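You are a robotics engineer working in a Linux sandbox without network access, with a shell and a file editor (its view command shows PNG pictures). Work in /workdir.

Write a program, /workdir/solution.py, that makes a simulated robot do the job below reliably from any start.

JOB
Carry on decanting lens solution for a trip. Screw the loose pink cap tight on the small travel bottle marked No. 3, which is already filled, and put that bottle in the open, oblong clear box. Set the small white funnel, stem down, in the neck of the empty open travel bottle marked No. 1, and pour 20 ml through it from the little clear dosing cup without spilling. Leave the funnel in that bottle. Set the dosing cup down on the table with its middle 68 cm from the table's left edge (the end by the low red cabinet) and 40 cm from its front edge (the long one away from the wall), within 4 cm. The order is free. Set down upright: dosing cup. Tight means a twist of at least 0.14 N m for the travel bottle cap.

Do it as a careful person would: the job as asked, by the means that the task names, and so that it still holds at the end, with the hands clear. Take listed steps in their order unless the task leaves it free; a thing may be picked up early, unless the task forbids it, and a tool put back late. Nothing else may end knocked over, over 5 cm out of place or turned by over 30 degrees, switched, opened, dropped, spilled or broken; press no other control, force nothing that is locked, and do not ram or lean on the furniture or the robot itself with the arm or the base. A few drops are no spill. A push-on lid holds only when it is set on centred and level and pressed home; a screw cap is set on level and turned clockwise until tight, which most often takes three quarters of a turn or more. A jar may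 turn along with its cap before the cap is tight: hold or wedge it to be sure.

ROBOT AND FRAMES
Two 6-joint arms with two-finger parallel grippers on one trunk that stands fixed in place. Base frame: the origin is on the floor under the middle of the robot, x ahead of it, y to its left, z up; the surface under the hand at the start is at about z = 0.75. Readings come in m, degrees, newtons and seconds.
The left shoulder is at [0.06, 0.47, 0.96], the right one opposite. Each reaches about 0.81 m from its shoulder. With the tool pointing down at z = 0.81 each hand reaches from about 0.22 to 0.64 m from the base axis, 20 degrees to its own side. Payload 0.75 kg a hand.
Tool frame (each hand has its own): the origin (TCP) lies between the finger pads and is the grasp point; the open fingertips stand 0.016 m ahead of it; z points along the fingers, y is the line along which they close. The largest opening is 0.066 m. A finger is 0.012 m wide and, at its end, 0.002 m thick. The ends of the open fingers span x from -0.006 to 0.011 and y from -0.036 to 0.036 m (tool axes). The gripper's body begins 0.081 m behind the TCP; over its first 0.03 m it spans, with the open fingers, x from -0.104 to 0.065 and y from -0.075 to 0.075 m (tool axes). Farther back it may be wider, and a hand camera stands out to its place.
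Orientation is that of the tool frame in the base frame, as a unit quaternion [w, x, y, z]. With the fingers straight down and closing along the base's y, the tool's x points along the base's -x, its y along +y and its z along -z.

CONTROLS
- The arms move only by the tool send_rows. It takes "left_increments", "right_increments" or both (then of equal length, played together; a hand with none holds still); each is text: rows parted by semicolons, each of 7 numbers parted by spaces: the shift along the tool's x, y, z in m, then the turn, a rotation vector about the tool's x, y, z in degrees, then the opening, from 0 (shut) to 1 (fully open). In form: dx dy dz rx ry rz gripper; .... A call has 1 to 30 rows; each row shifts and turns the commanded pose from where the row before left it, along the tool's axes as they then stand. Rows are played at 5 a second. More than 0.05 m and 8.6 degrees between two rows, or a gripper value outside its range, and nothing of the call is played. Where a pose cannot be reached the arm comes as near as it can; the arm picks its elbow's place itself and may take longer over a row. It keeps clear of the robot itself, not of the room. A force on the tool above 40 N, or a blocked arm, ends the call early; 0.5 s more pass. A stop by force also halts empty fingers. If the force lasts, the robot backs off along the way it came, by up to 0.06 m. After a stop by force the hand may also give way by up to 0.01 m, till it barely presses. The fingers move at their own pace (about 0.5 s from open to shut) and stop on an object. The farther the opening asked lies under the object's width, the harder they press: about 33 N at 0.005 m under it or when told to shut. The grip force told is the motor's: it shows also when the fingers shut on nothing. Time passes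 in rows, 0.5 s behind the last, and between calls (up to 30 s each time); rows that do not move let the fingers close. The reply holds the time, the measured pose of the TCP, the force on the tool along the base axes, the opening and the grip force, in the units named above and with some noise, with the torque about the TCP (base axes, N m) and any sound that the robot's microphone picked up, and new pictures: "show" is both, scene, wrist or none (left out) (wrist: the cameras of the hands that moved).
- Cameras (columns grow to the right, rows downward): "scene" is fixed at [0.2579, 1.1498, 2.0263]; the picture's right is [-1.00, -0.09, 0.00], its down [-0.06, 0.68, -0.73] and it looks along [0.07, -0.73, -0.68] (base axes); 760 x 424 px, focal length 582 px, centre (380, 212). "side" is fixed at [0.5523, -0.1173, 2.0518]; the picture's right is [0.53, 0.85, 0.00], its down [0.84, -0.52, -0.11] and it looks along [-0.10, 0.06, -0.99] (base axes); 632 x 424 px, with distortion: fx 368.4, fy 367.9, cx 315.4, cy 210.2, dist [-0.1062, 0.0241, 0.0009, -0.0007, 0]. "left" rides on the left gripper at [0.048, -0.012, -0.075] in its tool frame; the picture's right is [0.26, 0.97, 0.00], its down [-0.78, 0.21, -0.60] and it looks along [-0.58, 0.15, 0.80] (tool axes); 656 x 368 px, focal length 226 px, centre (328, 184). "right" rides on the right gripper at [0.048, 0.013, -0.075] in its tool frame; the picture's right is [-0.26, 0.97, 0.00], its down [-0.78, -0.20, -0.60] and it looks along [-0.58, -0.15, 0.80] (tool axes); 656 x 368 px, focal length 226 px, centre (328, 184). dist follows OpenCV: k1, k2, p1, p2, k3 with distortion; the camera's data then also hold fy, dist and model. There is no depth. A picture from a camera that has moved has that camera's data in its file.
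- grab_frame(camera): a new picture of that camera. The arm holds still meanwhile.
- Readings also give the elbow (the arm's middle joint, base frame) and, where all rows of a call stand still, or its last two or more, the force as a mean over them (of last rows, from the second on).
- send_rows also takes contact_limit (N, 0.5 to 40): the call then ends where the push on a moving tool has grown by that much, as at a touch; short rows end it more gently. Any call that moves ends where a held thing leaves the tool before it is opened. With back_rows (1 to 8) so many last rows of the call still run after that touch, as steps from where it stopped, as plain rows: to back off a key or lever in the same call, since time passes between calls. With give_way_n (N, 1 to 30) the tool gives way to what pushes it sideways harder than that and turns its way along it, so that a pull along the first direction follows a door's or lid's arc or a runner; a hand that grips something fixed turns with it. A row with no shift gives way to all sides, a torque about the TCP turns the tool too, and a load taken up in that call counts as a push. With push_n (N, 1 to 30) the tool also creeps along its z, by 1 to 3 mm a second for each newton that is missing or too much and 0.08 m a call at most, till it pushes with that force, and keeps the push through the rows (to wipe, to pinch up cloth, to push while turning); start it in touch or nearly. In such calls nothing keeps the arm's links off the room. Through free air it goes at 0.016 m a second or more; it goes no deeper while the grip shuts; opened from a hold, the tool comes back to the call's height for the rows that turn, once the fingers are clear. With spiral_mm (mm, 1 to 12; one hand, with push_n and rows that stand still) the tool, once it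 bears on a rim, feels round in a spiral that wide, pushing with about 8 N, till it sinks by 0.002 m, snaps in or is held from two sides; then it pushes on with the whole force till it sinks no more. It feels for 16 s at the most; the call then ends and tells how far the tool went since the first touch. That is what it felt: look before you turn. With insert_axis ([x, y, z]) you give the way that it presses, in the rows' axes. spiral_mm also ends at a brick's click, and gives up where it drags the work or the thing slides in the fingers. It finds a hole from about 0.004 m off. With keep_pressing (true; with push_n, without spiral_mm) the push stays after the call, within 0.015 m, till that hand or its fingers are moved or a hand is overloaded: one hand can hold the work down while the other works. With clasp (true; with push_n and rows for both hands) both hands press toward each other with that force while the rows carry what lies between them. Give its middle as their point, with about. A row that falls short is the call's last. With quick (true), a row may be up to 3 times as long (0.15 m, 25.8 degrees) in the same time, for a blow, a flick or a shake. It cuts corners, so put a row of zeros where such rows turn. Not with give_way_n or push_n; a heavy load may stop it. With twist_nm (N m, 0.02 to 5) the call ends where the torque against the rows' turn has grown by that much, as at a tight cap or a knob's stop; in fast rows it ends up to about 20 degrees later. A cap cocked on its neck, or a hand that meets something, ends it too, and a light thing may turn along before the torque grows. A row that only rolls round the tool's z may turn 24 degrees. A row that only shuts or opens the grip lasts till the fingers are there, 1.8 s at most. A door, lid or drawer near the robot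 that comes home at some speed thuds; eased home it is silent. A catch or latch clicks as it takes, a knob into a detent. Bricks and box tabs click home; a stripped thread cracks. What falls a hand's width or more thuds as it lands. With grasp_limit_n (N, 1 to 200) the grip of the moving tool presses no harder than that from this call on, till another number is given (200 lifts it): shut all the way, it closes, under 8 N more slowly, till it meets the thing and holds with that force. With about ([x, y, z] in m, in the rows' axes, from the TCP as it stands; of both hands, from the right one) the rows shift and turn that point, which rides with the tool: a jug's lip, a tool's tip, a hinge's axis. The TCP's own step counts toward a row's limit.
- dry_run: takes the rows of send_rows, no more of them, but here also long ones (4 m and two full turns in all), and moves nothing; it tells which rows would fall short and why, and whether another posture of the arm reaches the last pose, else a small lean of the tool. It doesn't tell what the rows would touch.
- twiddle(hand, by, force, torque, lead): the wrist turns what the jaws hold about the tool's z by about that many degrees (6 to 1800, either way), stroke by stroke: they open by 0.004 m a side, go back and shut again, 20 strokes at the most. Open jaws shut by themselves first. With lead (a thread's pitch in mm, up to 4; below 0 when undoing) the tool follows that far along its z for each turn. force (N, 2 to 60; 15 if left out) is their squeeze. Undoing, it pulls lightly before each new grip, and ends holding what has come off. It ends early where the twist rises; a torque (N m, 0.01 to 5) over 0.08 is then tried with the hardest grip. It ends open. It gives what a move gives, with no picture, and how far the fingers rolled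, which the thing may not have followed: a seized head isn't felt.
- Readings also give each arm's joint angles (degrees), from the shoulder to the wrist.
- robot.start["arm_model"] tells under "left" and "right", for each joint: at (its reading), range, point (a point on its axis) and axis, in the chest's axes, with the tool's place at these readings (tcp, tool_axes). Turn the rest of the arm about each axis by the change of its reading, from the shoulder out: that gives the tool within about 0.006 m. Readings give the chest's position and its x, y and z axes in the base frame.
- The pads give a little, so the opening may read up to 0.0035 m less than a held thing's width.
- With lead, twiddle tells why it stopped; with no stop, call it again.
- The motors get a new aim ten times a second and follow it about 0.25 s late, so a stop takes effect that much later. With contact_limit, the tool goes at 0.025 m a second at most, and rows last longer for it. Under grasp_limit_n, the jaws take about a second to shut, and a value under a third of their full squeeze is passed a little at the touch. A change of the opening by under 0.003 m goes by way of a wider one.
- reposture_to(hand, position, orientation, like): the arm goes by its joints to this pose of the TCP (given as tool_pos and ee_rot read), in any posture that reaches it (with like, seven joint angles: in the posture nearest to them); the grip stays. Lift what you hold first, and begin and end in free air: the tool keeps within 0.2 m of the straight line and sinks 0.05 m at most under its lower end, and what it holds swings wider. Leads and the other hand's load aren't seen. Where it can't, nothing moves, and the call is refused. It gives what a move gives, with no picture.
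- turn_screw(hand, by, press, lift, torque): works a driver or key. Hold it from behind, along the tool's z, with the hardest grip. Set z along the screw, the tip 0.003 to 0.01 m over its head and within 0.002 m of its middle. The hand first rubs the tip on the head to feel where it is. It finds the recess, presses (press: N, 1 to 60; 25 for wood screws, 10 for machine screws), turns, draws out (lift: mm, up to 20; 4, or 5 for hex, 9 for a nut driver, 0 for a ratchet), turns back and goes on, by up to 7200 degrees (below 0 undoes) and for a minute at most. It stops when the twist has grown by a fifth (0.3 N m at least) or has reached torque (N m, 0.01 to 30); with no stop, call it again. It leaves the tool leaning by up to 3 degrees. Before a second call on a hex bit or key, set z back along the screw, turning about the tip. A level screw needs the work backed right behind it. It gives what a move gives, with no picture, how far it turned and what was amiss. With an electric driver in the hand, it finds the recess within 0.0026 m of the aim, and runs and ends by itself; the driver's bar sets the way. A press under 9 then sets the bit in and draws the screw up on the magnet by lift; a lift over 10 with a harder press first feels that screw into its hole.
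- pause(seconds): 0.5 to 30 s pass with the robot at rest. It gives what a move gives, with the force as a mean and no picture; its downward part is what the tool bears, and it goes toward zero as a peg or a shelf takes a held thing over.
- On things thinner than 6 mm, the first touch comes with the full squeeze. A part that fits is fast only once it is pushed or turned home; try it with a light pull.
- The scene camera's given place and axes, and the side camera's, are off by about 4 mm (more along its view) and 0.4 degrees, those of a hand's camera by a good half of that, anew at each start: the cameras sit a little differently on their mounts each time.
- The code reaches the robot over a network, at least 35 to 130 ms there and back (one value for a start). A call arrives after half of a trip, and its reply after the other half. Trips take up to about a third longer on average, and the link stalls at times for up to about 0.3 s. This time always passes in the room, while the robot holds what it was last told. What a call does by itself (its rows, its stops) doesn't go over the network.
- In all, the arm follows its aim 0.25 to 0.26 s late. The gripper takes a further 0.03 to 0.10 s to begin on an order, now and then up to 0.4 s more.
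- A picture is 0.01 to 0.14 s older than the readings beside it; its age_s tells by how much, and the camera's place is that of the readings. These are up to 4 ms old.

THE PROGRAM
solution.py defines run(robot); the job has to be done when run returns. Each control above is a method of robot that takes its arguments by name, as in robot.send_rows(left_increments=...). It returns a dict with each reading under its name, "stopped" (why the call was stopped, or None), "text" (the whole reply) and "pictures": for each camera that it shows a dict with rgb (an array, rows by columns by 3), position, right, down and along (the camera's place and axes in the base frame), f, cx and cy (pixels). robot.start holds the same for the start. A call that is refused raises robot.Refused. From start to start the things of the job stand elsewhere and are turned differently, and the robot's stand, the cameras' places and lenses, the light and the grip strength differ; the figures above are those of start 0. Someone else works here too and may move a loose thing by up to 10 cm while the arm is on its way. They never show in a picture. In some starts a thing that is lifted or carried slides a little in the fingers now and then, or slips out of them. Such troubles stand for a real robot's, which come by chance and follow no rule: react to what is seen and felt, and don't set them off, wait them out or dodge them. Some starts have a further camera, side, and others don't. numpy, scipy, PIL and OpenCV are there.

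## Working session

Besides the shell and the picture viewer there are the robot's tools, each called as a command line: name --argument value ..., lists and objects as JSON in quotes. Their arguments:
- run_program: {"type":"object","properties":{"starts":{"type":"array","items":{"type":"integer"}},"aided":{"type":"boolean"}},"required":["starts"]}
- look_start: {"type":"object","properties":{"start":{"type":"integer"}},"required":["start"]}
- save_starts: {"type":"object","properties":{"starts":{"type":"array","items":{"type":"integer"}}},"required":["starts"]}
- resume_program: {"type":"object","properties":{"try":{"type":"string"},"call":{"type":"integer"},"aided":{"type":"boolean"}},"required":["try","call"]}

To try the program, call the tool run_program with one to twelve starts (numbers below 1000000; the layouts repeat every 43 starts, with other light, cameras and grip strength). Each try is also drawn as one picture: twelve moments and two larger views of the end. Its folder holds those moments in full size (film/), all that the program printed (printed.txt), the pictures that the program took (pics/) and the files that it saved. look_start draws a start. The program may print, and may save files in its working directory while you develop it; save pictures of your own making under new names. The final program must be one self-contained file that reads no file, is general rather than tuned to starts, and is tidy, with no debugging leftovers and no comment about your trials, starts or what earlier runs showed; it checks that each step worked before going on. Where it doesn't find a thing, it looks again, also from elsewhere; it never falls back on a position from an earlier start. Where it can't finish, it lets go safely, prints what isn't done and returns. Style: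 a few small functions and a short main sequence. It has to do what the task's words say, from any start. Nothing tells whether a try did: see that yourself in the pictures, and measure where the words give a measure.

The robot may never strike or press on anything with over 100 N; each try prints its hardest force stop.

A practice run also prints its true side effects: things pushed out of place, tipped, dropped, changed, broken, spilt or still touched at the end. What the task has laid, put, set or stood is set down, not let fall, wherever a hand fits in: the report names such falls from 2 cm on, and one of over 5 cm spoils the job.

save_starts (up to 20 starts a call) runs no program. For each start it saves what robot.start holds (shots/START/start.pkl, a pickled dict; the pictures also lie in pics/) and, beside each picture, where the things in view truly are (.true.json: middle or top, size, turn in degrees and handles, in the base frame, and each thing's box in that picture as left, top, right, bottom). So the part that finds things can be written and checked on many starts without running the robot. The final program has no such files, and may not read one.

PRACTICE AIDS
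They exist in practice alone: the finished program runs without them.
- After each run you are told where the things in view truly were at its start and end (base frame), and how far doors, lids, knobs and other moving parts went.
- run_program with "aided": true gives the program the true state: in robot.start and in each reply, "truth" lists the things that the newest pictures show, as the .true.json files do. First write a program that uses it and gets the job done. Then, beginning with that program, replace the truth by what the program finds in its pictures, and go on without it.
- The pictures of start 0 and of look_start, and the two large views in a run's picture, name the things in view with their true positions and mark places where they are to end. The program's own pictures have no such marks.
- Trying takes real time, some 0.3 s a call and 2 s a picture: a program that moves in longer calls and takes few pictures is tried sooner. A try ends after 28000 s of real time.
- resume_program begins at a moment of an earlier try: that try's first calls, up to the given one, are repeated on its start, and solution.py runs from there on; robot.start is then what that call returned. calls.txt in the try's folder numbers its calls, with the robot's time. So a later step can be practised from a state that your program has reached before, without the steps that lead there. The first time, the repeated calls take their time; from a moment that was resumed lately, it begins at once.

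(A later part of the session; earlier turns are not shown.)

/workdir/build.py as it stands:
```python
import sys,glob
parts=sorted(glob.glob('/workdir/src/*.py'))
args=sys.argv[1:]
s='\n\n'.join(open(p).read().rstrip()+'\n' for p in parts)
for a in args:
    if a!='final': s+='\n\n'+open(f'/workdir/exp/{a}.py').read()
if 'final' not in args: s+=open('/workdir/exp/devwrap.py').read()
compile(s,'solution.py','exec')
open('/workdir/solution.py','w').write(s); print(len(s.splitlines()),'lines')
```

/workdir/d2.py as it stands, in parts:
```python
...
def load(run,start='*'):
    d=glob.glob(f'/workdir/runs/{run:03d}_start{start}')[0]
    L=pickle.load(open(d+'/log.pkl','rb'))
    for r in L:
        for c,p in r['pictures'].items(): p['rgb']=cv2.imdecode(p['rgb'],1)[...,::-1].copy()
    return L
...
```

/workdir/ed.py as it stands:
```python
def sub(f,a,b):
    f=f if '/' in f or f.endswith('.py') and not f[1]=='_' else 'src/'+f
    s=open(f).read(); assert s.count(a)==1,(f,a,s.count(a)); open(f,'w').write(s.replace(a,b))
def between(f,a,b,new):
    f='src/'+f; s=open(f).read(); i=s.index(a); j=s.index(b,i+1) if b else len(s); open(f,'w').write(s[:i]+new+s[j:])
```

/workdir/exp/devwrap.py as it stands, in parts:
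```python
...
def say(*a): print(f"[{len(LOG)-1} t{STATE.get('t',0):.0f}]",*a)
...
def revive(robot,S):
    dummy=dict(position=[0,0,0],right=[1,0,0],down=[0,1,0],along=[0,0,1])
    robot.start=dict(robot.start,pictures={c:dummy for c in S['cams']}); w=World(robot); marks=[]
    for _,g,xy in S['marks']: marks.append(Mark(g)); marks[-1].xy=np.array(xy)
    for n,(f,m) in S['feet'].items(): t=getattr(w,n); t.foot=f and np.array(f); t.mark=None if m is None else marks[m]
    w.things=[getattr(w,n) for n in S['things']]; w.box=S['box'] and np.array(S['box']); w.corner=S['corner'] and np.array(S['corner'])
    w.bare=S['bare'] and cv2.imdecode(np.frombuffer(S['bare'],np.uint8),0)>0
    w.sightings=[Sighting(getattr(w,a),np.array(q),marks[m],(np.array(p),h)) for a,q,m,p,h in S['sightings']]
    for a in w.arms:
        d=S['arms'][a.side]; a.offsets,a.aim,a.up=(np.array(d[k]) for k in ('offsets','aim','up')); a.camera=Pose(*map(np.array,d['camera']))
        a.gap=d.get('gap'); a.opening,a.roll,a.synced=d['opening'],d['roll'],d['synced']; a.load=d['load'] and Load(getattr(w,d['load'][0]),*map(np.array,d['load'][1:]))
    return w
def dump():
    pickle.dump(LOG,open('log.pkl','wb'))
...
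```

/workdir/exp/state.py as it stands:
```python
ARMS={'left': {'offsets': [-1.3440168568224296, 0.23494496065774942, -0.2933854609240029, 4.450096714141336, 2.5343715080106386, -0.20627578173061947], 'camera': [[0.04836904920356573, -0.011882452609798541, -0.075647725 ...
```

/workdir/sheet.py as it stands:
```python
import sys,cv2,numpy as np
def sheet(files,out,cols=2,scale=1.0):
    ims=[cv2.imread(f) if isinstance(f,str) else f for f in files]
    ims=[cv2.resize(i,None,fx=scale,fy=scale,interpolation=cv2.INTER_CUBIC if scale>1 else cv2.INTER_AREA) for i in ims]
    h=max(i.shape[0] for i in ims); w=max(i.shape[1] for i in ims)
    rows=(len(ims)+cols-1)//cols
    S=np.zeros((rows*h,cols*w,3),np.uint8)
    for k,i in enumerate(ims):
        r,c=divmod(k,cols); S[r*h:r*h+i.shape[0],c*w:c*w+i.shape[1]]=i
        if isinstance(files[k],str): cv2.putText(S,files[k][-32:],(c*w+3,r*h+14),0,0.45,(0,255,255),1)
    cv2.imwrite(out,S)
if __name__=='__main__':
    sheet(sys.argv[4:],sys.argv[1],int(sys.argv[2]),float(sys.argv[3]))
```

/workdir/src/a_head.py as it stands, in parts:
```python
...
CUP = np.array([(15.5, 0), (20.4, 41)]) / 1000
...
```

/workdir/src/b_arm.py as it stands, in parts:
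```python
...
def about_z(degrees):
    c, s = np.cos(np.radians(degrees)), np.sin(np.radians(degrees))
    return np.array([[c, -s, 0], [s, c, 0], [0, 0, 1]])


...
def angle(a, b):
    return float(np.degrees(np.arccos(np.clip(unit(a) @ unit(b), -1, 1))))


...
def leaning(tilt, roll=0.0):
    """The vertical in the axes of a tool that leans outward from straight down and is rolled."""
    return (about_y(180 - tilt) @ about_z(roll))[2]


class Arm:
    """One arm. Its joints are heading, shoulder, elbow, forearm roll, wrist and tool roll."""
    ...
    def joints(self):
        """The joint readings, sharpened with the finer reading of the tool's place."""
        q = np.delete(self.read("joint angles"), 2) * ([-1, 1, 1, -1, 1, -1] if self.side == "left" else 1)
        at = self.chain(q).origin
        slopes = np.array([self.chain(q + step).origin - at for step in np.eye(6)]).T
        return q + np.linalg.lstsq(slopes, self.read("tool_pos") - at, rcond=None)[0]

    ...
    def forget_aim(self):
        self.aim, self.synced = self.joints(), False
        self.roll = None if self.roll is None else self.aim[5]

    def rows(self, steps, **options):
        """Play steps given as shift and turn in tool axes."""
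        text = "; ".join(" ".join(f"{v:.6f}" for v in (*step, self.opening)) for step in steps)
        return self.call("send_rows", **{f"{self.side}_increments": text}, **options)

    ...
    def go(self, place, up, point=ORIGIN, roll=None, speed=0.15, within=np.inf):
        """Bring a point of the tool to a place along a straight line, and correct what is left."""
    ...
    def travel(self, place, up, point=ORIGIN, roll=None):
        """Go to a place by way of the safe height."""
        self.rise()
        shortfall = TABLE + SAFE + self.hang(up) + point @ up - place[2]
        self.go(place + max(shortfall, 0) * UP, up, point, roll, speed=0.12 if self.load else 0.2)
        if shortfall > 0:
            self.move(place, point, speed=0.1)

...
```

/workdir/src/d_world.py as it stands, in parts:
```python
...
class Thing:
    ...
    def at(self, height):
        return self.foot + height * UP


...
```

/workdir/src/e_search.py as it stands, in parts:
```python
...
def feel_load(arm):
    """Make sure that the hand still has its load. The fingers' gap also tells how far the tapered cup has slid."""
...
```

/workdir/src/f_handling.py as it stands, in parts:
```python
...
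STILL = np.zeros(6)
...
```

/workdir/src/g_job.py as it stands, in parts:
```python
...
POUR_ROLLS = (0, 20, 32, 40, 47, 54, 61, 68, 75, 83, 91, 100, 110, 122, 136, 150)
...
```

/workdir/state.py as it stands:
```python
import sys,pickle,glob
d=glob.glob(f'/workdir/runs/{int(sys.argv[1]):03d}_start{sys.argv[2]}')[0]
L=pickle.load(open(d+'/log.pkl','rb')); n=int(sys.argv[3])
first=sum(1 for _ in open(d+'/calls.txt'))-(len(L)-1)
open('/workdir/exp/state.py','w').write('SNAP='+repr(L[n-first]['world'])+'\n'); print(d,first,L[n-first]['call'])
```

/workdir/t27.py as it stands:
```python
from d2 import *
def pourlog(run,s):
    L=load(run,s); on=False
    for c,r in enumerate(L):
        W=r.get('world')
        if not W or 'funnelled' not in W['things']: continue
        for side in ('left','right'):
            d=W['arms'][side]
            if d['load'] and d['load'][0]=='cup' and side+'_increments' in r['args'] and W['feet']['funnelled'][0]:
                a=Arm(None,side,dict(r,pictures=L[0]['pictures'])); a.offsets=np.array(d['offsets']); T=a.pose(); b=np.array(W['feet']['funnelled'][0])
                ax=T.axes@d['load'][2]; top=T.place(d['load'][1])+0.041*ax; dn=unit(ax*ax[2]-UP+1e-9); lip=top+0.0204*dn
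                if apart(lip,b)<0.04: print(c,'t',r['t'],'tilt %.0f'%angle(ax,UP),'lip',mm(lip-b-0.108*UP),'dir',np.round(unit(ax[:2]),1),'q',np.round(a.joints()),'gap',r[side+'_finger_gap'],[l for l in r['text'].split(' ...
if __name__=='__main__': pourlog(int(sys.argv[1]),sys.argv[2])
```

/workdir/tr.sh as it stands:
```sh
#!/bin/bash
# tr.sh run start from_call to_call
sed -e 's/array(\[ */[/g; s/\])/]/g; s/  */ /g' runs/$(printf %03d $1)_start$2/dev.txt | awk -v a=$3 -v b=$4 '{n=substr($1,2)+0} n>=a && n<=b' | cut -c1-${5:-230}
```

```bash
cd /workdir; python3 t27.py 29 8; cat runs/029_start8/printed.txt | tail -30; sed -n 220,270p runs/029_start8/calls.txt | cut -c1-120; python3 t27.py 28 3; python3 t27.py 28 23
```

```text
227 t 519.7 tilt 0 lip [-4.9 21.4 58.2] dir [-0.1  1. ] q [ 57.  18. 116.   1.  -8.   0.] gap 0.0338 []
228 t 520.9 tilt 0 lip [10.5 17.7 58.9] dir [0.5 0.8] q [ 56.  18. 116.  -1.  -7.   1.] gap 0.0338 []
229 t 522.1 tilt 0 lip [10.6 17.9 59.3] dir [0.5 0.8] q [ 56.  18. 116.  -1.  -7.   1.] gap 0.0338 []
230 t 526.1 tilt 8 lip [-3.6  3.7 58.3] dir [-0.8  0.5] q [ 54.  18. 115.  -0.  -7.  -9.] gap 0.0338 []
231 t 530.1 tilt 16 lip [10.5 -5.7 51.9] dir [-0.9  0.5] q [ 52.  19. 115.   0.  -8. -20.] gap 0.0338 []
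232 t 531.3 tilt 16 lip [10.8 -5.7 52. ] dir [-0.9  0.5] q [ 52.  19. 115.   0.  -8. -20.] gap 0.0338 []
233 t 536.1 tilt 26 lip [11.5 -6.1 44.3] dir [-0.9  0.5] q [ 52.  19. 115.  -1.  -8. -30.] gap 0.0338 []
234 t 537.3 tilt 26 lip [11.7 -5.9 44.6] dir [-0.9  0.5] q [ 52.  19. 115.  -1.  -8. -30.] gap 0.0338 []
235 t 540.9 tilt 32 lip [12.2 -5.6 36.2] dir [-0.9  0.4] q [ 52.  20. 115.  -1.  -9. -38.] gap 0.0338 []
236 t 542.1 tilt 32 lip [12.3 -5.4 36.4] dir [-0.9  0.4] q [ 52.  20. 115.  -1.  -9. -38.] gap 0.0338 []
237 t 545.3 tilt 38 lip [12.1 -5.8 32.5] dir [-0.9  0.4] q [ 52.  20. 114.   1.  -8. -47.] gap 0.0338 []
238 t 546.5 tilt 38 lip [12.1 -5.5 32.7] dir [-0.9  0.4] q [ 52.  20. 114.   1.  -8. -47.] gap 0.0338 []
239 t 549.7 tilt 44 lip [11.6 -5.5 30.1] dir [-0.9  0.4] q [ 52.  21. 114.  -1.  -8. -53.] gap 0.0338 []
240 t 550.9 tilt 44 lip [11.9 -5.2 30.4] dir [-0.9  0.4] q [ 52.  21. 114.  -1.  -8. -53.] gap 0.0338 []
241 t 554.1 tilt 49 lip [11.8 -4.4 27.8] dir [-0.9  0.3] q [ 52.  21. 114.  -1.  -8. -59.] gap 0.0338 []
242 t 555.3 tilt 49 lip [12. -4. 28.] dir [-0.9  0.3] q [ 52.  21. 113.  -1.  -8. -59.] gap 0.0338 []
243 t 558.5 tilt 55 lip [12.5 -4.  26.3] dir [-1.   0.3] q [ 52.  21. 113.  -1.  -8. -67.] gap 0.0338 []
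244 t 559.7 tilt 55 lip [12.6 -3.6 26.4] dir [-1.   0.3] q [ 52.  21. 113.  -1.  -8. -67.] gap 0.0338 []
245 t 562.9 tilt 59 lip [11.5 -3.4 22.8] dir [-1.   0.2] q [ 52.  21. 113.  -1.  -8. -73.] gap 0.0338 []
246 t 564.1 tilt 59 lip [11.6 -3.1 23. ] dir [-1.   0.2] q [ 52.  21. 113.  -1.  -8. -73.] gap 0.0338 []
247 t 567.7 tilt 66 lip [12.8 -2.2 22.5] dir [-1.   0.2] q [ 53.  21. 112.  -1.  -7. -82.] gap 0.0338 []
248 t 568.9 tilt 66 lip [12.9 -2.  23.1] dir [-1.   0.2] q [ 53.  21. 112.  -1.  -7. -82.] gap 0.0338 []
249 t 572.5 tilt 71 lip [11.1 -0.9 22.3] dir [-1.   0.1] q [ 53.  21. 112.  -2.  -7. -88.] gap 0.0338 []
250 t 573.7 tilt 71 lip [11.1 -0.8 22.7] dir [-1.   0.1] q [ 53.  21. 112.  -2.  -7. -88.] gap 0.0338 []
251 t 577.5 tilt 78 lip [11.8  0.3 20. ] dir [-1.  0.] q [ 53.  21. 112.  -1.  -6. -98.] gap 0.0338 []
252 t 578.7 tilt 78 lip [11.9  0.6 20.1] dir [-1.  0.] q [ 53.  21. 112.  -1.  -6. -98.] gap 0.0338 []
253 t 582.9 tilt 84 lip [12.5  0.9 18.9] dir [-1.  -0.1] q [  54.   21.  111.   -2.   -6. -108.] gap 0.0338 []
254 t 584.1 tilt 84 lip [12.8  1.1 19.5] dir [-1.  -0.1] q [  54.   21.  111.   -2.   -6. -108.] gap 0.0338 []
255 t 588.9 tilt 91 lip [13.   1.2 17.6] dir [-1.  -0.2] q [  54.   21.  111.    1.   -6. -123.] gap 0.0338 []
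256 t 590.1 tilt 91 lip [13.2  1.5 18.4] dir [-1.  -0.2] q [  54.   21.  111.    1.   -6. -123.] gap 0.0338 []
257 t 595.7 tilt 98 lip [10.3  3.8 17.6] dir [-0.9 -0.3] q [  55.   21.  111.   -3.   -5. -132.] gap 0.0338 []
258 t 596.9 tilt 98 lip [10.6  4.2 18.1] dir [-0.9 -0.3] q [  55.   21.  111.   -3.   -5. -132.] gap 0.0338 []
259 t 602.5 tilt 105 lip [10.6  7.9 20.5] dir [-0.9 -0.5] q [  55.   21.  111.   -4.   -6. -146.] gap 0.0338 []
260 t 603.7 tilt 105 lip [10.6  8.  20.9] dir [-0.9 -0.5] q [  55.   21.  111.   -4.   -6. -146.] gap 0.0338 []
261 t 607.3 tilt 105 lip [11.6  8.  21.8] dir [-0.9 -0.5] q [  55.   21.  111.   -2.   -6. -148.] gap 0.0338 []
262 t 612.3 tilt 84 lip [11.9 -0.5 23.8] dir [-1.  -0.1] q [  54.   20.  111.   -1.   -5. -109.] gap 0.0338 []
263 t 617.1 tilt 56 lip [12.4 -3.3 32.4] dir [-1.   0.3] q [ 52.  20. 113.  -2.  -7. -68.] gap 0.0331 []
264 t 621.5 tilt 29 lip [11.7 -6.7 49.7] dir [-0.9  0.4] q [ 52.  18. 115.  -1.  -7. -33.] gap 0.0331 []
265 t 625.7 tilt 0 lip [18.9  7.1 67.3] dir [0.9 0.5] q [ 56.  17. 116.  -4.  -6.   5.] gap 0.0331 []
220 501.1 s send_rows
221 505.3 s send_rows
222 507.5 s send_rows
223 510.5 s send_rows
224 511.3 s send_rows
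225 515.1 s send_rows
226 516.0 s send_rows
227 519.7 s send_rows
228 520.9 s send_rows
229 522.1 s send_rows
230 526.1 s send_rows
231 530.1 s send_rows
232 531.3 s send_rows
233 536.1 s send_rows
234 537.3 s send_rows
235 540.9 s send_rows
236 542.1 s send_rows
237 545.3 s send_rows
238 546.5 s send_rows
239 549.7 s send_rows
240 550.9 s send_rows
241 554.1 s send_rows
242 555.3 s send_rows
243 558.5 s send_rows
244 559.7 s send_rows
245 562.9 s send_rows
246 564.1 s send_rows
247 567.7 s send_rows
248 568.9 s send_rows
249 572.5 s send_rows
250 573.7 s send_rows
251 577.5 s send_rows
252 578.7 s send_rows
253 582.9 s send_rows
254 584.1 s send_rows
255 588.9 s send_rows
256 590.1 s send_rows
257 595.7 s send_rows
258 596.9 s send_rows
259 602.5 s send_rows
260 603.7 s send_rows
261 607.3 s send_rows
262 612.3 s send_rows
263 617.1 s send_rows
264 621.5 s send_rows
265 625.7 s send_rows
266 628.7 s send_rows
267 629.5 s send_rows
268 635.3 s send_rows
269 637.7 s send_rows
270 638.5 s send_rows
604 t 1547.7 tilt 2 lip [-17.5  13.   58.4] dir [-0.8  0.6] q [ 56.  24. 104.  12.  -2.  -8.] gap 0.0331 []
605 t 1549.0 tilt 2 lip [-17.   13.4  58.6] dir [-0.8  0.6] q [ 56.  24. 104.  13.  -2.  -8.] gap 0.0331 []
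606 t 1554.4 tilt 18 lip [ 1.1  0.1 51.2] dir [-0.9  0.5] q [ 54.  25. 104.  12.  -2. -27.] gap 0.0331 []
607 t 1555.6 tilt 18 lip [ 1.2  0.1 51.2] dir [-0.9  0.5] q [ 54.  25. 104.  12.  -2. -27.] gap 0.0331 []
608 t 1559.4 tilt 28 lip [ 3.2 -1.6 44.1] dir [-0.9  0.4] q [ 54.  25. 104.  13.  -3. -40.] gap 0.0331 []
609 t 1560.4 tilt 28 lip [ 3.4 -1.7 44. ] dir [-0.9  0.4] q [ 54.  25. 104.  14.  -3. -41.] gap 0.0331 []
610 t 1561.4 tilt 28 lip [ 3.  -1.2 44.8] dir [-0.9  0.4] q [ 54.  25. 104.  10.  -3. -38.] gap 0.0331 []
611 t 1562.6 tilt 28 lip [ 1.2 -1.8 41.7] dir [-0.9  0.4] q [ 54.  25. 104.   7.  -3. -34.] gap 0.0331 []
612 t 1563.9 tilt 28 lip [ 1.3 -1.9 41.5] dir [-0.9  0.4] q [ 54.  25. 104.   7.  -2. -34.] gap 0.0331 []
613 t 1567.1 tilt 34 lip [-7.7  7.1 39.8] dir [-0.9  0.4] q [ 55.  26. 103.  10.  -3. -45.] gap 0.0331 []
614 t 1568.5 tilt 35 lip [ 0.3  3.1 40.5] dir [-0.9  0.4] q [ 54.  26. 103.   9.  -3. -44.] gap 0.0331 []
615 t 1570.0 tilt 34 lip [ 1.5 -1.1 36.6] dir [-0.9  0.4] q [ 54.  26. 104.   8.  -3. -44.] gap 0.0331 []
616 t 1571.2 tilt 34 lip [ 1.8 -1.4 36.7] dir [-0.9  0.4] q [ 54.  26. 104.   9.  -3. -44.] gap 0.0331 []
617 t 1573.8 tilt 40 lip [ 4.9  1.8 42.5] dir [-0.9  0.3] q [ 54.  26. 103.   9.  -4. -51.] gap 0.0331 []
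618 t 1575.3 tilt 40 lip [ 3.9 -0.5 38.3] dir [-0.9  0.3] q [ 54.  26. 103.  11.  -3. -53.] gap 0.0331 []
619 t 1576.3 tilt 40 lip [ 3.4 -3.2 34.2] dir [-0.9  0.4] q [ 54.  26. 104.  12.  -3. -54.] gap 0.0331 []
620 t 1577.9 tilt 40 lip [-7.   8.3 37.9] dir [-1.   0.3] q [ 55.  26. 103.  12.  -3. -54.] gap 0.0331 []
621 t 1580.0 tilt 40 lip [ 1.1  2.1 37. ] dir [-0.9  0.3] q [ 54.  26. 103.   9.  -3. -51.] gap 0.0331 []
622 t 1581.2 tilt 40 lip [ 1.3  1.9 37.3] dir [-0.9  0.3] q [ 54.  26. 103.   9.  -3. -51.] gap 0.0331 []
623 t 1583.9 tilt 45 lip [ 2.2 -2.2 31.7] dir [-0.9  0.3] q [ 54.  26. 103.  13.  -3. -62.] gap 0.0331 []
624 t 1585.1 tilt 45 lip [ 2.  -2.  32.7] dir [-1.   0.3] q [ 54.  26. 104.  10.  -3. -60.] gap 0.0331 []
625 t 1586.5 tilt 46 lip [ 2.5 -1.9 33.7] dir [-1.   0.3] q [ 54.  26. 104.   8.  -4. -58.] gap 0.0331 []
626 t 1588.1 tilt 46 lip [-7.9  6.7 36.4] dir [-1.   0.3] q [ 55.  26. 103.  12.  -3. -61.] gap 0.0331 []
627 t 1589.5 tilt 45 lip [ 0.2  1.9 36. ] dir [-1.   0.3] q [ 54.  26. 103.   7.  -3. -56.] gap 0.0331 []
628 t 1590.7 tilt 46 lip [ 0.   1.7 35.5] dir [-1.   0.3] q [ 54.  26. 103.   6.  -3. -56.] gap 0.0331 []
629 t 1593.6 tilt 51 lip [ 2.6 -0.7 32.7] dir [-1.   0.3] q [ 54.  26. 103.  11.  -3. -67.] gap 0.0331 []
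630 t 1594.8 tilt 51 lip [ 2.4 -1.1 32.2] dir [-1.   0.3] q [ 54.  26. 103.  10.  -3. -67.] gap 0.0331 []
631 t 1597.6 tilt 56 lip [-7.9  6.7 32.5] dir [-1.   0.2] q [ 56.  26. 103.  12.  -2. -75.] gap 0.0331 []
632 t 1599.0 tilt 56 lip [ 0.1  2.1 32.3] dir [-1.   0.2] q [ 54.  26. 103.   6.  -3. -70.] gap 0.0331 []
633 t 1600.3 tilt 56 lip [ 1.   1.5 32. ] dir [-1.   0.2] q [ 54.  26. 103.   8.  -3. -72.] gap 0.0331 []
634 t 1602.9 tilt 62 lip [ 2.4 -1.1 28.2] dir [-1.   0.2] q [ 54.  26. 103.  12.  -3. -82.] gap 0.0331 []
635 t 1604.1 tilt 62 lip [ 2.5 -1.3 27.8] dir [-1.   0.2] q [ 54.  26. 103.  12.  -3. -82.] gap 0.0331 []
636 t 1607.3 tilt 68 lip [-9.2  5.1 25. ] dir [-1.   0.1] q [ 56.  26. 103.  13.  -3. -92.] gap 0.0331 []
637 t 1609.3 tilt 67 lip [ 2.5  0.9 28.1] dir [-1.   0.1] q [ 55.  26. 102.  16.  -2. -94.] gap 0.0331 []
638 t 1610.5 tilt 67 lip [ 2.7  1.3 29.1] dir [-1.   0.1] q [ 55.  26. 102.  16.  -2. -94.] gap 0.0331 []
639 t 1613.3 tilt 73 lip [ 4.7  0.4 28.7] dir [-1.  0.] q [ 55.  26. 102.  12.  -3. -98.] gap 0.0331 []
640 t 1614.3 tilt 73 lip [ 3.8 -2.2 25.2] dir [-1.  0.] q [ 55.  26. 103.  12.  -3. -98.] gap 0.0331 []
641 t 1616.0 tilt 73 lip [-8.1  7.3 28.8] dir [-1.  0.] q [  56.   26.  102.   15.   -2. -101.] gap 0.0331 []
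642 t 1617.8 tilt 73 lip [ 1.9  1.3 28.5] dir [-1.  0.] q [  55.   26.  102.   15.   -2. -101.] gap 0.0331 []
643 t 1619.0 tilt 73 lip [ 2.   1.1 28.2] dir [-1.  0.] q [  55.   26.  102.   15.   -2. -101.] gap 0.0331 []
644 t 1622.2 tilt 79 lip [ 3.9 -2.  24.7] dir [-1. -0.] q [  55.   26.  103.   11.   -2. -106.] gap 0.0331 []
645 t 1623.8 tilt 79 lip [-9.7  5.5 24.8] dir [-1.  -0.1] q [  56.   26.  103.   13.   -3. -108.] gap 0.0331 []
646 t 1625.4 tilt 79 lip [ 2.7  1.2 28.2] dir [-1. -0.] q [  55.   26.  102.   11.   -2. -107.] gap 0.0331 []
647 t 1626.4 tilt 80 lip [ 3.8  0.6 28.5] dir [-1. -0.] q [  55.   26.  102.   12.   -2. -107.] gap 0.0331 []
648 t 1627.4 tilt 80 lip [ 3.3 -1.3 26.6] dir [-1. -0.] q [  55.   26.  103.    9.   -3. -104.] gap 0.0331 []
649 t 1628.6 tilt 80 lip [ 3.2 -1.4 26.8] dir [-1. -0.] q [  55.   26.  103.    9.   -3. -104.] gap 0.0331 []
650 t 1632.2 tilt 85 lip [-9.5  3.2 22.8] dir [-1.  -0.1] q [  56.   26.  103.   17.   -2. -122.] gap 0.0331 []
651 t 1633.8 tilt 86 lip [ 1.1  2.8 28.9] dir [-1.  -0.1] q [  56.   26.  102.   19.   -2. -125.] gap 0.0331 []
652 t 1635.0 tilt 86 lip [ 5.7  0.6 30.1] dir [-1.  -0.1] q [  55.   26.  102.   12.   -2. -118.] gap 0.0331 []
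653 t 1636.7 tilt 86 lip [-8.1  6.4 27.8] dir [-1.  -0.1] q [  56.   26.  103.   14.   -3. -119.] gap 0.0331 []
654 t 1638.5 tilt 85 lip [-1.9 -1.6 23.5] dir [-1.  -0.1] q [  55.   26.  103.   13.   -2. -118.] gap 0.0331 []
655 t 1639.7 tilt 85 lip [-2.  -1.9 23.1] dir [-1.  -0.1] q [  55.   26.  103.   13.   -2. -118.] gap 0.0331 []
656 t 1643.7 tilt 93 lip [ 4.9  0.2 28.4] dir [-1.  -0.2] q [  55.   26.  102.   17.   -2. -134.] gap 0.0331 []
657 t 1644.7 tilt 93 lip [ 6.7 -0.  28.9] dir [-1.  -0.2] q [  55.   26.  102.   17.   -2. -134.] gap 0.0331 []
658 t 1646.3 tilt 93 lip [-9.2  5.4 25.5] dir [-1.  -0.3] q [  57.   25.  103.   16.   -3. -133.] gap 0.0331 []
659 t 1647.9 tilt 93 lip [ 1.8  1.4 28.8] dir [-1.  -0.2] q [  56.   25.  102.   16.   -2. -133.] gap 0.0331 []
660 t 1649.1 tilt 93 lip [ 2.2  2.  29.6] dir [-1.  -0.2] q [  56.   25.  102.   16.   -1. -133.] gap 0.0331 []
661 t 1653.5 tilt 100 lip [ 6.6 -0.6 28.6] dir [-0.9 -0.4] q [  55.   25.  103.   16.   -2. -147.] gap 0.0331 []
662 t 1655.1 tilt 100 lip [-9.1  5.6 25.4] dir [-0.9 -0.4] q [  57.   25.  103.   17.   -2. -148.] gap 0.0331 []
663 t 1656.8 tilt 100 lip [ 1.4  2.  28.8] dir [-0.9 -0.4] q [  56.   25.  103.   16.   -2. -148.] gap 0.0331 []
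664 t 1658.0 tilt 100 lip [ 1.7  2.4 29.6] dir [-0.9 -0.4] q [  56.   25.  103.   16.   -2. -148.] gap 0.0331 []
665 t 1662.3 tilt 106 lip [ 5.6  0.9 28.8] dir [-0.8 -0.5] q [  56.   25.  103.   14.   -2. -159.] gap 0.0331 []
666 t 1663.9 tilt 105 lip [-10.8   5.8  25.1] dir [-0.8 -0.6] q [  57.   25.  104.   15.   -3. -160.] gap 0.0331 []
667 t 1665.5 tilt 106 lip [ 3.   2.2 30.6] dir [-0.8 -0.6] q [  56.   25.  103.   12.   -2. -157.] gap 0.0331 []
668 t 1667.1 tilt 106 lip [ 4.5  0.6 29.9] dir [-0.8 -0.6] q [  56.   25.  103.   13.   -2. -158.] gap 0.0331 []
669 t 1668.2 tilt 106 lip [ 3.  -0.6 27.3] dir [-0.8 -0.6] q [  56.   25.  104.   11.   -2. -156.] gap 0.0331 []
670 t 1669.4 tilt 105 lip [ 2.9 -0.9 26.8] dir [-0.8 -0.6] q [  56.   25.  104.   11.   -2. -156.] gap 0.0331 []
671 t 1673.0 tilt 105 lip [ 2.8 -1.7 25.6] dir [-0.8 -0.6] q [  56.   25.  104.   11.   -2. -156.] gap 0.0331 []
672 t 1677.9 tilt 86 lip [ 5.   0.5 36.1] dir [-1.  -0.1] q [  55.   25.  102.   28.   -1. -133.] gap 0.0331 []
673 t 1682.7 tilt 58 lip [ 5.3  0.  39.4] dir [-1.   0.2] q [ 54.  25. 102.  27.  -2. -92.] gap 0.0331 []
674 t 1687.1 tilt 30 lip [ 4.  -2.2 43. ] dir [-0.9  0.4] q [ 54.  25. 104.  16.  -2. -46.] gap 0.0331 []
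675 t 1691.3 tilt 2 lip [-23.3  19.3  61.5] dir [-0.6  0.8] q [ 57.  23. 105.  25.  -1. -20.] gap 0.0331 []
333 t 696.9 tilt 0 lip [  0.  -23.6  60. ] dir [ 0.1 -1. ] q [ 45.  17. 119.   1. -10.  -0.] gap 0.0332 []
334 t 697.8 tilt 0 lip [21.5 -0.2 59.1] dir [1. 0.] q [ 45.  17. 118.   1.  -9.  -1.] gap 0.0332 []
335 t 699.0 tilt 0 lip [21.8 -1.3 59.4] dir [ 1. -0.] q [ 45.  17. 118.   1.  -9.  -1.] gap 0.0332 []
336 t 704.4 tilt 16 lip [ 1.1  0.8 53.7] dir [-0.7  0.7] q [ 43.  18. 118.   1. -10. -20.] gap 0.0332 []
337 t 705.6 tilt 16 lip [-1.6 -1.1 48.2] dir [-0.7  0.7] q [ 43.  18. 118.   0. -10. -20.] gap 0.0332 []
338 t 706.8 tilt 16 lip [-5.8  2.3 46.1] dir [-0.7  0.7] q [ 43.  18. 118.   0.  -9. -20.] gap 0.0332 []
339 t 708.2 tilt 16 lip [-1.6  2.  53.4] dir [-0.7  0.7] q [ 43.  18. 118.   0. -11. -20.] gap 0.0332 []
340 t 709.4 tilt 16 lip [-1.3  2.2 54. ] dir [-0.8  0.7] q [ 43.  18. 118.   0. -11. -20.] gap 0.0332 []
341 t 713.2 tilt 26 lip [ 0.9 -0.1 48.4] dir [-0.8  0.6] q [ 42.  18. 117.   0. -10. -32.] gap 0.0332 []
342 t 714.4 tilt 26 lip [ 1.2  0.  48.6] dir [-0.8  0.6] q [ 42.  18. 117.   0. -10. -32.] gap 0.0332 []
343 t 717.1 tilt 32 lip [ 1.4  0.1 39.1] dir [-0.8  0.6] q [ 42.  19. 117.   0. -11. -40.] gap 0.0332 []
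344 t 718.3 tilt 32 lip [ 1.6  0.3 39.1] dir [-0.8  0.6] q [ 42.  19. 117.   0. -11. -40.] gap 0.0332 []
345 t 720.9 tilt 38 lip [ 0.2 -0.5 35.2] dir [-0.8  0.6] q [ 42.  19. 117.   0. -11. -47.] gap 0.0332 []
346 t 722.1 tilt 38 lip [ 0.3 -0.3 35.2] dir [-0.8  0.6] q [ 42.  19. 117.   0. -11. -47.] gap 0.0332 []
347 t 724.7 tilt 43 lip [-0.1 -1.1 31.8] dir [-0.8  0.6] q [ 42.  19. 117.   2. -10. -55.] gap 0.0332 []
348 t 725.9 tilt 43 lip [-0.2 -0.8 32.3] dir [-0.8  0.6] q [ 42.  19. 117.   2. -10. -55.] gap 0.0331 []
349 t 728.5 tilt 49 lip [-0.7 -0.8 30.8] dir [-0.8  0.5] q [ 42.  19. 117.   1. -10. -62.] gap 0.0331 []
350 t 729.7 tilt 49 lip [-0.3 -0.7 31.2] dir [-0.8  0.5] q [ 42.  19. 116.   1. -10. -62.] gap 0.0331 []
351 t 732.5 tilt 54 lip [-3.3  3.1 31.2] dir [-0.9  0.5] q [ 43.  19. 116.   2. -10. -69.] gap 0.0331 []
352 t 733.9 tilt 54 lip [-0.6  1.6 31.8] dir [-0.9  0.5] q [ 43.  19. 116.   3. -10. -70.] gap 0.0331 []
353 t 735.0 tilt 54 lip [-0.2  1.8 32.3] dir [-0.9  0.5] q [ 43.  19. 116.   3. -10. -70.] gap 0.0331 []
354 t 737.6 tilt 60 lip [ 2.  -2.  29.3] dir [-0.9  0.5] q [ 42.  19. 116.   3.  -9. -77.] gap 0.0331 []
355 t 738.8 tilt 60 lip [ 2.2 -1.8 29.5] dir [-0.9  0.5] q [ 42.  19. 116.   2.  -9. -77.] gap 0.0331 []
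356 t 741.8 tilt 65 lip [-2.9  3.  27.1] dir [-0.9  0.4] q [ 43.  19. 116.  -0.  -9. -82.] gap 0.0331 []
357 t 742.8 tilt 65 lip [-1.4  1.3 26.8] dir [-0.9  0.4] q [ 43.  19. 116.   0.  -9. -82.] gap 0.0331 []
358 t 744.0 tilt 65 lip [-1.2  1.5 27. ] dir [-0.9  0.4] q [ 43.  19. 116.   0.  -9. -82.] gap 0.0331 []
359 t 746.8 tilt 71 lip [-0.1 -0.7 25. ] dir [-0.9  0.3] q [ 43.  19. 115.   0.  -9. -91.] gap 0.0331 []
360 t 748.0 tilt 71 lip [ 0.2 -0.4 25.7] dir [-0.9  0.3] q [ 43.  19. 115.  -0.  -9. -90.] gap 0.0331 []
361 t 751.1 tilt 77 lip [-4.   2.1 24. ] dir [-1.   0.3] q [  44.   19.  115.    2.   -8. -101.] gap 0.0331 []
362 t 752.4 tilt 78 lip [ 0.3  1.2 27.4] dir [-1.   0.3] q [  43.   19.  115.    1.   -9. -101.] gap 0.0331 []
363 t 753.6 tilt 78 lip [ 0.5  1.5 28.3] dir [-1.   0.3] q [  43.   19.  115.    2.   -9. -102.] gap 0.0331 []
364 t 757.0 tilt 84 lip [-2.6  4.1 26.2] dir [-1.   0.2] q [  44.   19.  115.    1.   -8. -110.] gap 0.0331 []
365 t 758.4 tilt 84 lip [-3.2 -1.6 23. ] dir [-1.   0.2] q [  44.   18.  115.    1.   -8. -111.] gap 0.0331 []
366 t 759.6 tilt 84 lip [-2.3 -1.4 24. ] dir [-1.   0.2] q [  44.   18.  115.    1.   -8. -111.] gap 0.0331 []
367 t 760.8 tilt 84 lip [-1.9 -1.2 24.3] dir [-1.   0.2] q [  44.   18.  115.    1.   -8. -111.] gap 0.0331 []
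368 t 764.9 tilt 91 lip [-2.3  2.  24.7] dir [-1.  0.] q [  44.   18.  115.    1.   -7. -123.] gap 0.0332 []
369 t 765.9 tilt 92 lip [-1.5  2.1 26.9] dir [-1.  0.] q [  44.   18.  115.    1.   -7. -123.] gap 0.0332 []
370 t 767.0 tilt 92 lip [-0.6  2.4 27.7] dir [-1.  0.] q [  44.   18.  115.    1.   -7. -123.] gap 0.0332 []
371 t 771.4 tilt 98 lip [-5.3  0.1 22.1] dir [-1.  -0.1] q [  45.   18.  116.    2.   -7. -138.] gap 0.0332 []
372 t 772.6 tilt 98 lip [-4.9 -2.1 21.3] dir [-1.  -0.1] q [  44.   18.  116.    1.   -7. -137.] gap 0.0332 []
373 t 773.8 tilt 99 lip [ 0.5 -0.  27.3] dir [-1.  -0.1] q [  44.   18.  115.    1.   -7. -137.] gap 0.0332 []
374 t 775.0 tilt 99 lip [ 1.2  0.  27.9] dir [-1.  -0.1] q [  44.   18.  115.    0.   -7. -136.] gap 0.0332 []
375 t 779.4 tilt 104 lip [-4.4  0.6 22. ] dir [-1.  -0.3] q [  45.   18.  116.    2.   -7. -152.] gap 0.0332 []
376 t 780.6 tilt 104 lip [-3.2 -2.7 21.5] dir [-1.  -0.3] q [  45.   18.  116.    0.   -7. -150.] gap 0.0332 []
377 t 782.0 tilt 105 lip [ 0.6 -0.6 27.3] dir [-1.  -0.3] q [  45.   17.  115.    2.   -7. -152.] gap 0.0332 []
378 t 783.2 tilt 105 lip [ 1.  -0.  28.4] dir [-1.  -0.3] q [  45.   17.  115.    2.   -7. -152.] gap 0.0332 []
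379 t 786.8 tilt 105 lip [ 2.1  0.7 30.7] dir [-1.  -0.3] q [  45.   17.  115.    2.   -7. -152.] gap 0.0331 []
380 t 791.6 tilt 85 lip [ 0.2  1.8 36.8] dir [-1.   0.2] q [  44.   17.  115.    0.   -7. -110.] gap 0.0331 []
381 t 796.4 tilt 56 lip [ 0.1 -1.9 34.1] dir [-0.9  0.5] q [ 42.  18. 116.  -0.  -9. -69.] gap 0.0331 []
382 t 800.8 tilt 29 lip [-0.9 -2.3 44.5] dir [-0.8  0.6] q [ 42.  18. 118.   1. -10. -36.] gap 0.0331 []
383 t 805.0 tilt 0 lip [11.  13.9 60.8] dir [0.8 0.6] q [ 46.  17. 118.   2.  -9.  -2.] gap 0.0331 []
```

```bash
cd /workdir; python3 -c "
from d2 import *
L=load(29,8)
for c in (226,235,240,245,250,267):
    print(c,[ (t['name'],{k:v for k,v in t.items() if k not in ('name',)}) for t in L[c].get('truth',[]) if t['name'] in ('dosing cup','small funnel')])
print(L[245]['text'])
"; cat d2.py
```

```text
226 [('small funnel', {'centre': [0.347, -0.026, 0.833], 'size': [0.051, 0.051, 0.056], 'yaw': -154.0, 'tilt': 0, 'foot_top_z': [0.804, 0.861]}), ('dosing cup', {'centre': [0.28, -0.131, 0.899], 'size': [0.041, 0.041, 0.042], 'yaw': 37.0, 'tilt': 0, 'foot_top_z': [0.878, 0.921]})]
235 [('small funnel', {'centre': [0.347, -0.026, 0.833], 'size': [0.051, 0.051, 0.056], 'yaw': -154.0, 'tilt': 0, 'foot_top_z': [0.804, 0.861]}), ('dosing cup', {'centre': [0.385, -0.045, 0.887], 'size': [0.041, 0.041, 0.042], 'yaw': 57.0, 'tilt': 32, 'foot_top_z': [0.857, 0.917]})]
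240 [('small funnel', {'centre': [0.347, -0.026, 0.833], 'size': [0.051, 0.051, 0.056], 'yaw': -154.0, 'tilt': 0, 'foot_top_z': [0.804, 0.861]}), ('dosing cup', {'centre': [0.387, -0.043, 0.887], 'size': [0.041, 0.041, 0.042], 'yaw': 66.0, 'tilt': 43, 'foot_top_z': [0.857, 0.917]})]
245 [('small funnel', {'centre': [0.347, -0.026, 0.833], 'size': [0.051, 0.051, 0.056], 'yaw': -154.0, 'tilt': 0, 'foot_top_z': [0.804, 0.861]}), ('dosing cup', {'centre': [0.388, -0.037, 0.888], 'size': [0.041, 0.041, 0.042], 'yaw': 78.0, 'tilt': 59, 'foot_top_z': [0.858, 0.918]})]
250 [('small funnel', {'centre': [0.347, -0.026, 0.833], 'size': [0.051, 0.051, 0.056], 'yaw': -154.0, 'tilt': 0, 'foot_top_z': [0.804, 0.861]}), ('dosing cup', {'centre': [0.386, -0.031, 0.894], 'size': [0.041, 0.041, 0.042], 'yaw': 87.0, 'tilt': 71, 'foot_top_z': [0.865, 0.924]})]
267 [('small funnel', {'centre': [0.347, -0.026, 0.833], 'size': [0.051, 0.051, 0.056], 'yaw': -154.0, 'tilt': 0, 'foot_top_z': [0.804, 0.861]}), ('dosing cup', {'centre': [0.275, -0.131, 0.898], 'size': [0.041, 0.041, 0.042], 'yaw': 38.0, 'tilt': 2, 'foot_top_z': [0.877, 0.92]})]
t: 562.9
left_tool_pos: [0.3151, 0.4634, 1.0294]
left_ee_rot: [-0.003, -0.015, 0.999, -0.032]
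left_wrist_force: [1.0, -0.4, 0.1]
left_moment: [0.03, -0.02, 0.04]
left_finger_gap: 0.0659
left_finger_force: 0.1
left_joint angles: [-1.4, -19.1, 0.0, 115.7, 3.7, 83.9, -0.1]
left_elbow: [0.0181, 0.4691, 1.2631]
right_tool_pos: [0.3883, -0.0418, 0.8896]
right_ee_rot: [-0.442, 0.798, -0.401, 0.083]
right_wrist_force: [-7.4, -9.6, 2.6]
right_moment: [-0.1, 0.17, -0.05]
right_finger_gap: 0.0338
right_finger_force: 9.1
right_joint angles: [52.4, 21.3, 0.0, 113.0, -1.4, -7.6, -72.8]
right_elbow: [0.1601, -0.34, 1.2182]
right joints allow a turn about the tool's z of: [250.0, -110.0]
chest position: [0.0, 0.0001, 0.96]
chest axes: [[1.0, 0.0, 0.0], [0.0, 1.0, 0.0], [0.0, 0.0, 1.0]]
import pickle,glob,json,sys
exec(''.join(open(p).read()+'\n' for p in sorted(glob.glob('/workdir/src/*.py'))))
from sheet import sheet
np.set_printoptions(precision=4,suppress=True,linewidth=170)
def mm(v): return np.round(np.asarray(v)*1e3,1)
def load(run,start='*'):
    d=glob.glob(f'/workdir/runs/{run:03d}_start{start}')[0]
    L=pickle.load(open(d+'/log.pkl','rb'))
    for r in L:
        for c,p in r['pictures'].items(): p['rgb']=cv2.imdecode(p['rgb'],1)[...,::-1].copy()
    return L
def shot(s):
    st=pickle.load(open(f'/workdir/shots/{s}/start.pkl','rb'))
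    T={}
    for c in st['pictures']:
        for t in json.load(open(f'/workdir/shots/{s}/pics/000_{c}.true.json'))['things']:
            T[(t['name'],tuple(t.get('centre',t.get('top'))))]=t
    return st,list(T.values())
def logview(r,side):
    a=Arm(None,side,r); d=r['arms'][side]; a.offsets=np.array(d['offsets']); a.camera=Pose(*map(np.array,d['camera']))
    return a,View(r['pictures'][side],a.pose().then(a.camera))
def zoom(view,centre,r,size=500):
    z=size/(2*r); M=np.array([[z,0,size/2-z*centre[0]],[0,z,size/2-z*centre[1]]])
    return cv2.warpAffine(view.picture['rgb'][...,::-1].copy(),M,(size,size),flags=cv2.INTER_CUBIC),M
def dots(im,M,px,col):
    for p in px: cv2.circle(im,tuple(np.round(M@[*p,1]).astype(int).tolist()),1,col,-1)
```

```bash
cd /workdir; python3 state.py 29 8 226; cat exp/e14.py; cat > exp/e15.py <<'E'
AHEAD=0.013
def tipped(load, roll):
    up = about_z(roll) @ load.up
    downhill, ahead = (v / max(np.linalg.norm(v), 0.3) for v in (load.up * (up @ load.up) - up, load.up - up * (up @ load.up)))
    lip = load.foot + CUP[-1, 1] * load.up + CUP[-1, 0] * downhill
    return up, lip + AHEAD * ahead - np.interp(angle(up, load.up), [0, 20, 35, 55, 80], [0.06, 0.05, 0.035, 0.026, 0.02]) * up
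def run(robot):
    w=revive(robot,SNAP); arm=w.right; bottle=w.funnelled; L=w.left
    L.travel(bottle.at(0.12), leaning(62), np.array([0,0,0.06]))
    for roll in POUR_ROLLS[:12]:
        feel_load(arm)
        arm.go(bottle.at(bottle.height), *tipped(arm.load, roll), speed=0.03 if roll else 0.1, within=0.003)
        if roll>=32:
            robot.grab_frame(camera='left'); say(roll)
        arm.rows([STILL] * 3)
E
python3 build.py common hooks state e15
```

```text
/workdir/runs/029_start8 0 send_rows
def run(robot):
    w=World(robot); arm=w.left; arm.park(); D=[]
    for y in (0.3,0.03):
      for tilt,roll in ((0,0),(0,80),(0,-80),(15,None),(28,None),(42,None),(55,None)):
        for z in (0.021,0.053):
            lo,hi=0.17,0.36; u=leaning(tilt)
            for k in range(6):
                x=(lo+hi)/2; qs=[arm.aim]+[arm.posture(on_table((x,y),h),u,ORIGIN,roll) for h in (0.2,z)]
                if any(q is None for q in qs): lo=x; continue
                r=robot.dry_run(left_increments='; '.join(' '.join(f'{v:.6f}' for v in (*arm.step(a,b),1)) for a,b in zip(qs,qs[1:])))
                if 'short' in r['text']: lo=x; txt=r['text']
                else: hi=x
            q=arm.posture(on_table((hi,y),z),u,ORIGIN,roll)
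            D.append((y,tilt,roll,z,hi,q)); print(y,tilt,roll,z,'%.3f'%hi,'room %.0f'%(1e3*w.room(arm,q,0.066)),end=' | ')
      print()
    print(txt[:400]); pickle.dump(D,open('stand.pkl','wb'))
1437 lines
```

resume_program --try "029_start8" --call 226 --aided true

```text
start 8: the program ran to its end; ended at 582 s after 16 calls; force stops 1, the hardest at 40 N; side effects: dosing cup is still touched; picture: runs/030_start8/film.png
truly, at the start (base frame, m): travel bottle middle [0.492, 0.197, 0.79], turned 48.0 degrees; travel box middle [0.535, -0.078, 0.78], turned -4.0 degrees; small funnel middle [0.247, 0.188, 0.778], turned -153.0 degrees; travel bottle middle [0.347, -0.026, 0.79], turned 146.0 degrees; dosing cup middle [0.478, -0.246, 0.771], turned 8.0 degrees; table top [0.665, -0.02, 0.75], turned -90.0 degrees; travel bottle cap middle [0.38, 0.19, 0.761], turned -90.0 degrees
truly, at the end (base frame, m): travel bottle middle [0.54, -0.075, 0.794], turned -112.0 degrees; travel box middle [0.535, -0.078, 0.78], turned -4.0 degrees; small funnel middle [0.354, -0.017, 0.833], turned -155.0 degrees; travel bottle middle [0.354, -0.017, 0.79], turned 145.0 degrees; dosing cup middle [0.311, -0.147, 0.774], turned 49.0 degrees; table top [0.665, -0.02, 0.75], turned -90.0 degrees; travel bottle cap middle [0.54, -0.075, 0.827], turned -79.0 degrees
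truly, parts that move: kitchen scale tare button slides from 0 (shut) to 2 (open) mm: -0 at the start, -0 to -0 on the way, -0 at the end; lens solution bottle flip lid turns from 0 (shut) to 150 (open) degrees: -0 at the start, -0 to -0 on the way, -0 at the end
```

```bash
cd /workdir; ./tr.sh 30 8 0 100 250; cat runs/030_start8/printed.txt | tail; tail -20 runs/030_start8/calls.txt | cut -c1-200
```

```text
[16 t582] call r ['stops so far: 1, the hardest at 40 N', 'stopped in row 15 (right hand): the force on the tool passed its limit at 40 N (the readings are from after th'] tcp [ 318 -146 771] q5 -18 F [-1.4, -3.1, -2.1] M [0.38, -0.12, 0.13] gaps 0.0
223 510.5 s send_rows
224 511.3 s send_rows
225 515.1 s send_rows
226 516.0 s send_rows
227 521.6 s send_rows
228 525.0 s send_rows
229 526.4 s send_rows
230 529.0 s send_rows
231 531.4 s send_rows
232 532.4 s send_rows
233 533.6 s send_rows
234 538.6 s send_rows
235 543.6 s send_rows
236 549.6 s send_rows
237 555.6 s send_rows
238 561.4 s send_rows
239 567.2 s send_rows
240 573.0 s send_rows
241 578.9 s send_rows
242 582.3 s send_rows
```

View /workdir/runs/030_start8/film.png

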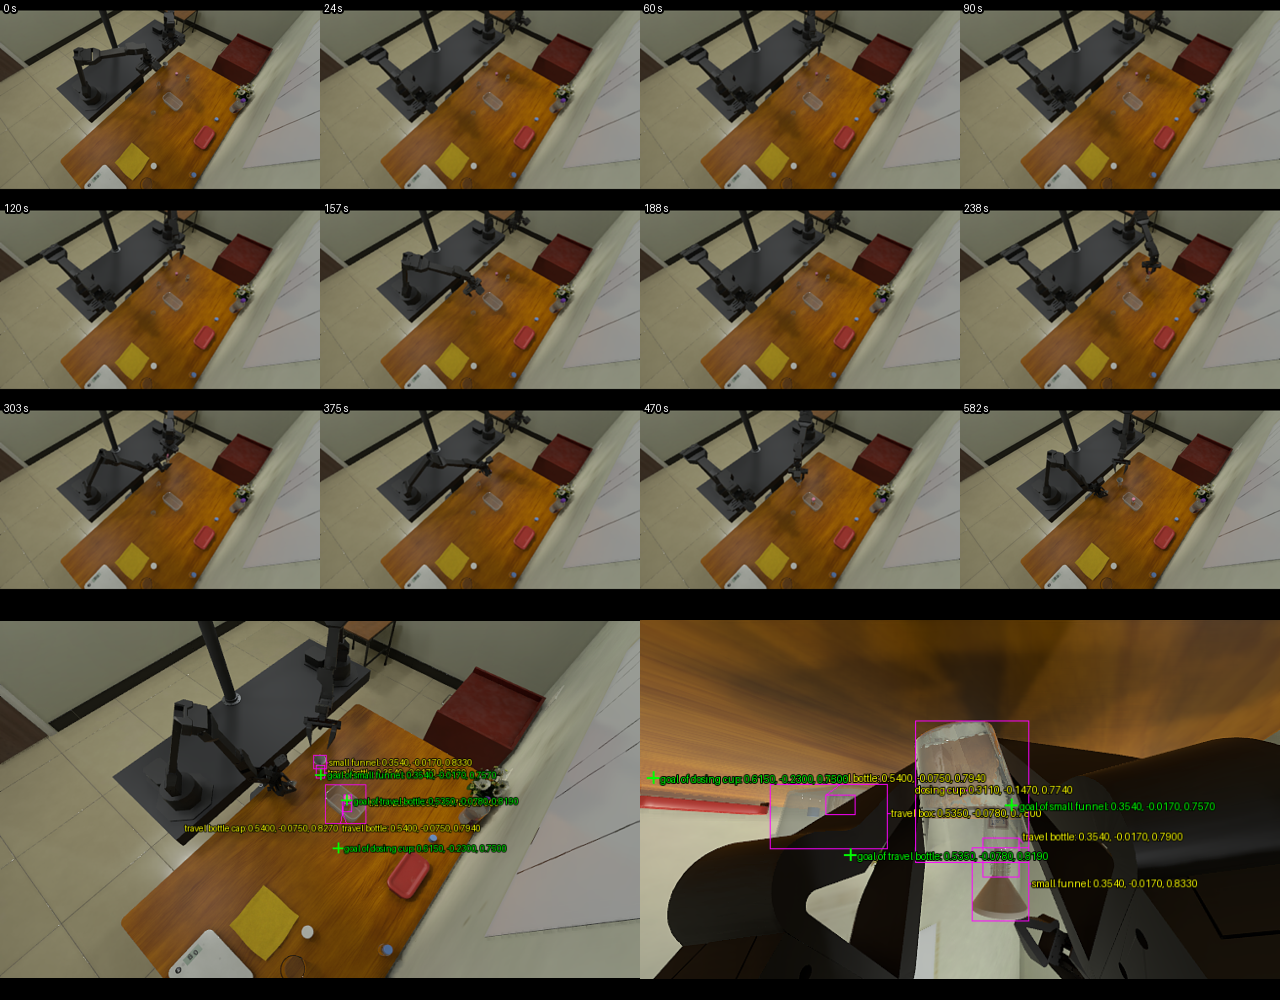

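```bash
cd /workdir; python3 -c "
from d2 import *
L=load(29,8); r=L[226]
a=Arm(None,'right',dict(r,pictures=L[0]['pictures']))
print('joints',a.joints()); print('aim at reply',r['arms']['right']['aim']); print('aim in snapshot',r['world']['arms']['right']['aim'])
"
python3 - <<'E'
import sys; sys.path.insert(0,'/workdir')
from ed import *
sub('exp/devwrap.py',"""*map(np.array,d['load'][1:]))
    return w""","""*map(np.array,d['load'][1:]))
        a.forget_aim()
    return w""")
E
python3 build.py common hooks state e15
```

```text
joints [ 55.5275   0.0545 142.8607  -1.604  -17.1883   1.5   ]
aim at reply [56.045425922828755, -1.3235556684441496, 143.1451309244439, 0.0, -17.92028790025712, 0.41262477366813294]
aim in snapshot [56.66584850567002, 17.62947056263293, 115.27819551070179, 0.0, -7.46475298845703, 0.674381024007237]
1438 lines
```

resume_program --try "029_start8" --call 226 --aided true

```text
start 8: the program ran to its end; ended at 586 s after 39 calls; force stops 0; side effects: dosing cup tipped; spilled 5 ml or g; dosing cup is still touched; something was spilt; picture: runs/031_start8/film.png
truly, at the start (base frame, m): travel bottle middle [0.492, 0.197, 0.79], turned 48.0 degrees; travel box middle [0.535, -0.078, 0.78], turned -4.0 degrees; small funnel middle [0.247, 0.188, 0.778], turned -153.0 degrees; travel bottle middle [0.347, -0.026, 0.79], turned 146.0 degrees; dosing cup middle [0.478, -0.246, 0.771], turned 8.0 degrees; table top [0.665, -0.02, 0.75], turned -90.0 degrees; travel bottle cap middle [0.38, 0.19, 0.761], turned -90.0 degrees
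truly, at the end (base frame, m): travel bottle middle [0.54, -0.075, 0.794], turned -112.0 degrees; travel box middle [0.535, -0.078, 0.78], turned -4.0 degrees; small funnel middle [0.347, -0.026, 0.833], turned -154.0 degrees; travel bottle middle [0.347, -0.026, 0.79], turned 146.0 degrees; dosing cup middle [0.386, -0.028, 0.895], turned 91.0 degrees; table top [0.665, -0.02, 0.75], turned -90.0 degrees; travel bottle cap middle [0.54, -0.075, 0.827], turned -79.0 degrees
[11 t543] 32
[14 t548] 40
[17 t552] 47
[20 t557] 54
[23 t561] 61
[26 t566] 68
[29 t570] 75
[32 t575] 83
[35 t580] 91
[38 t585] 100
```

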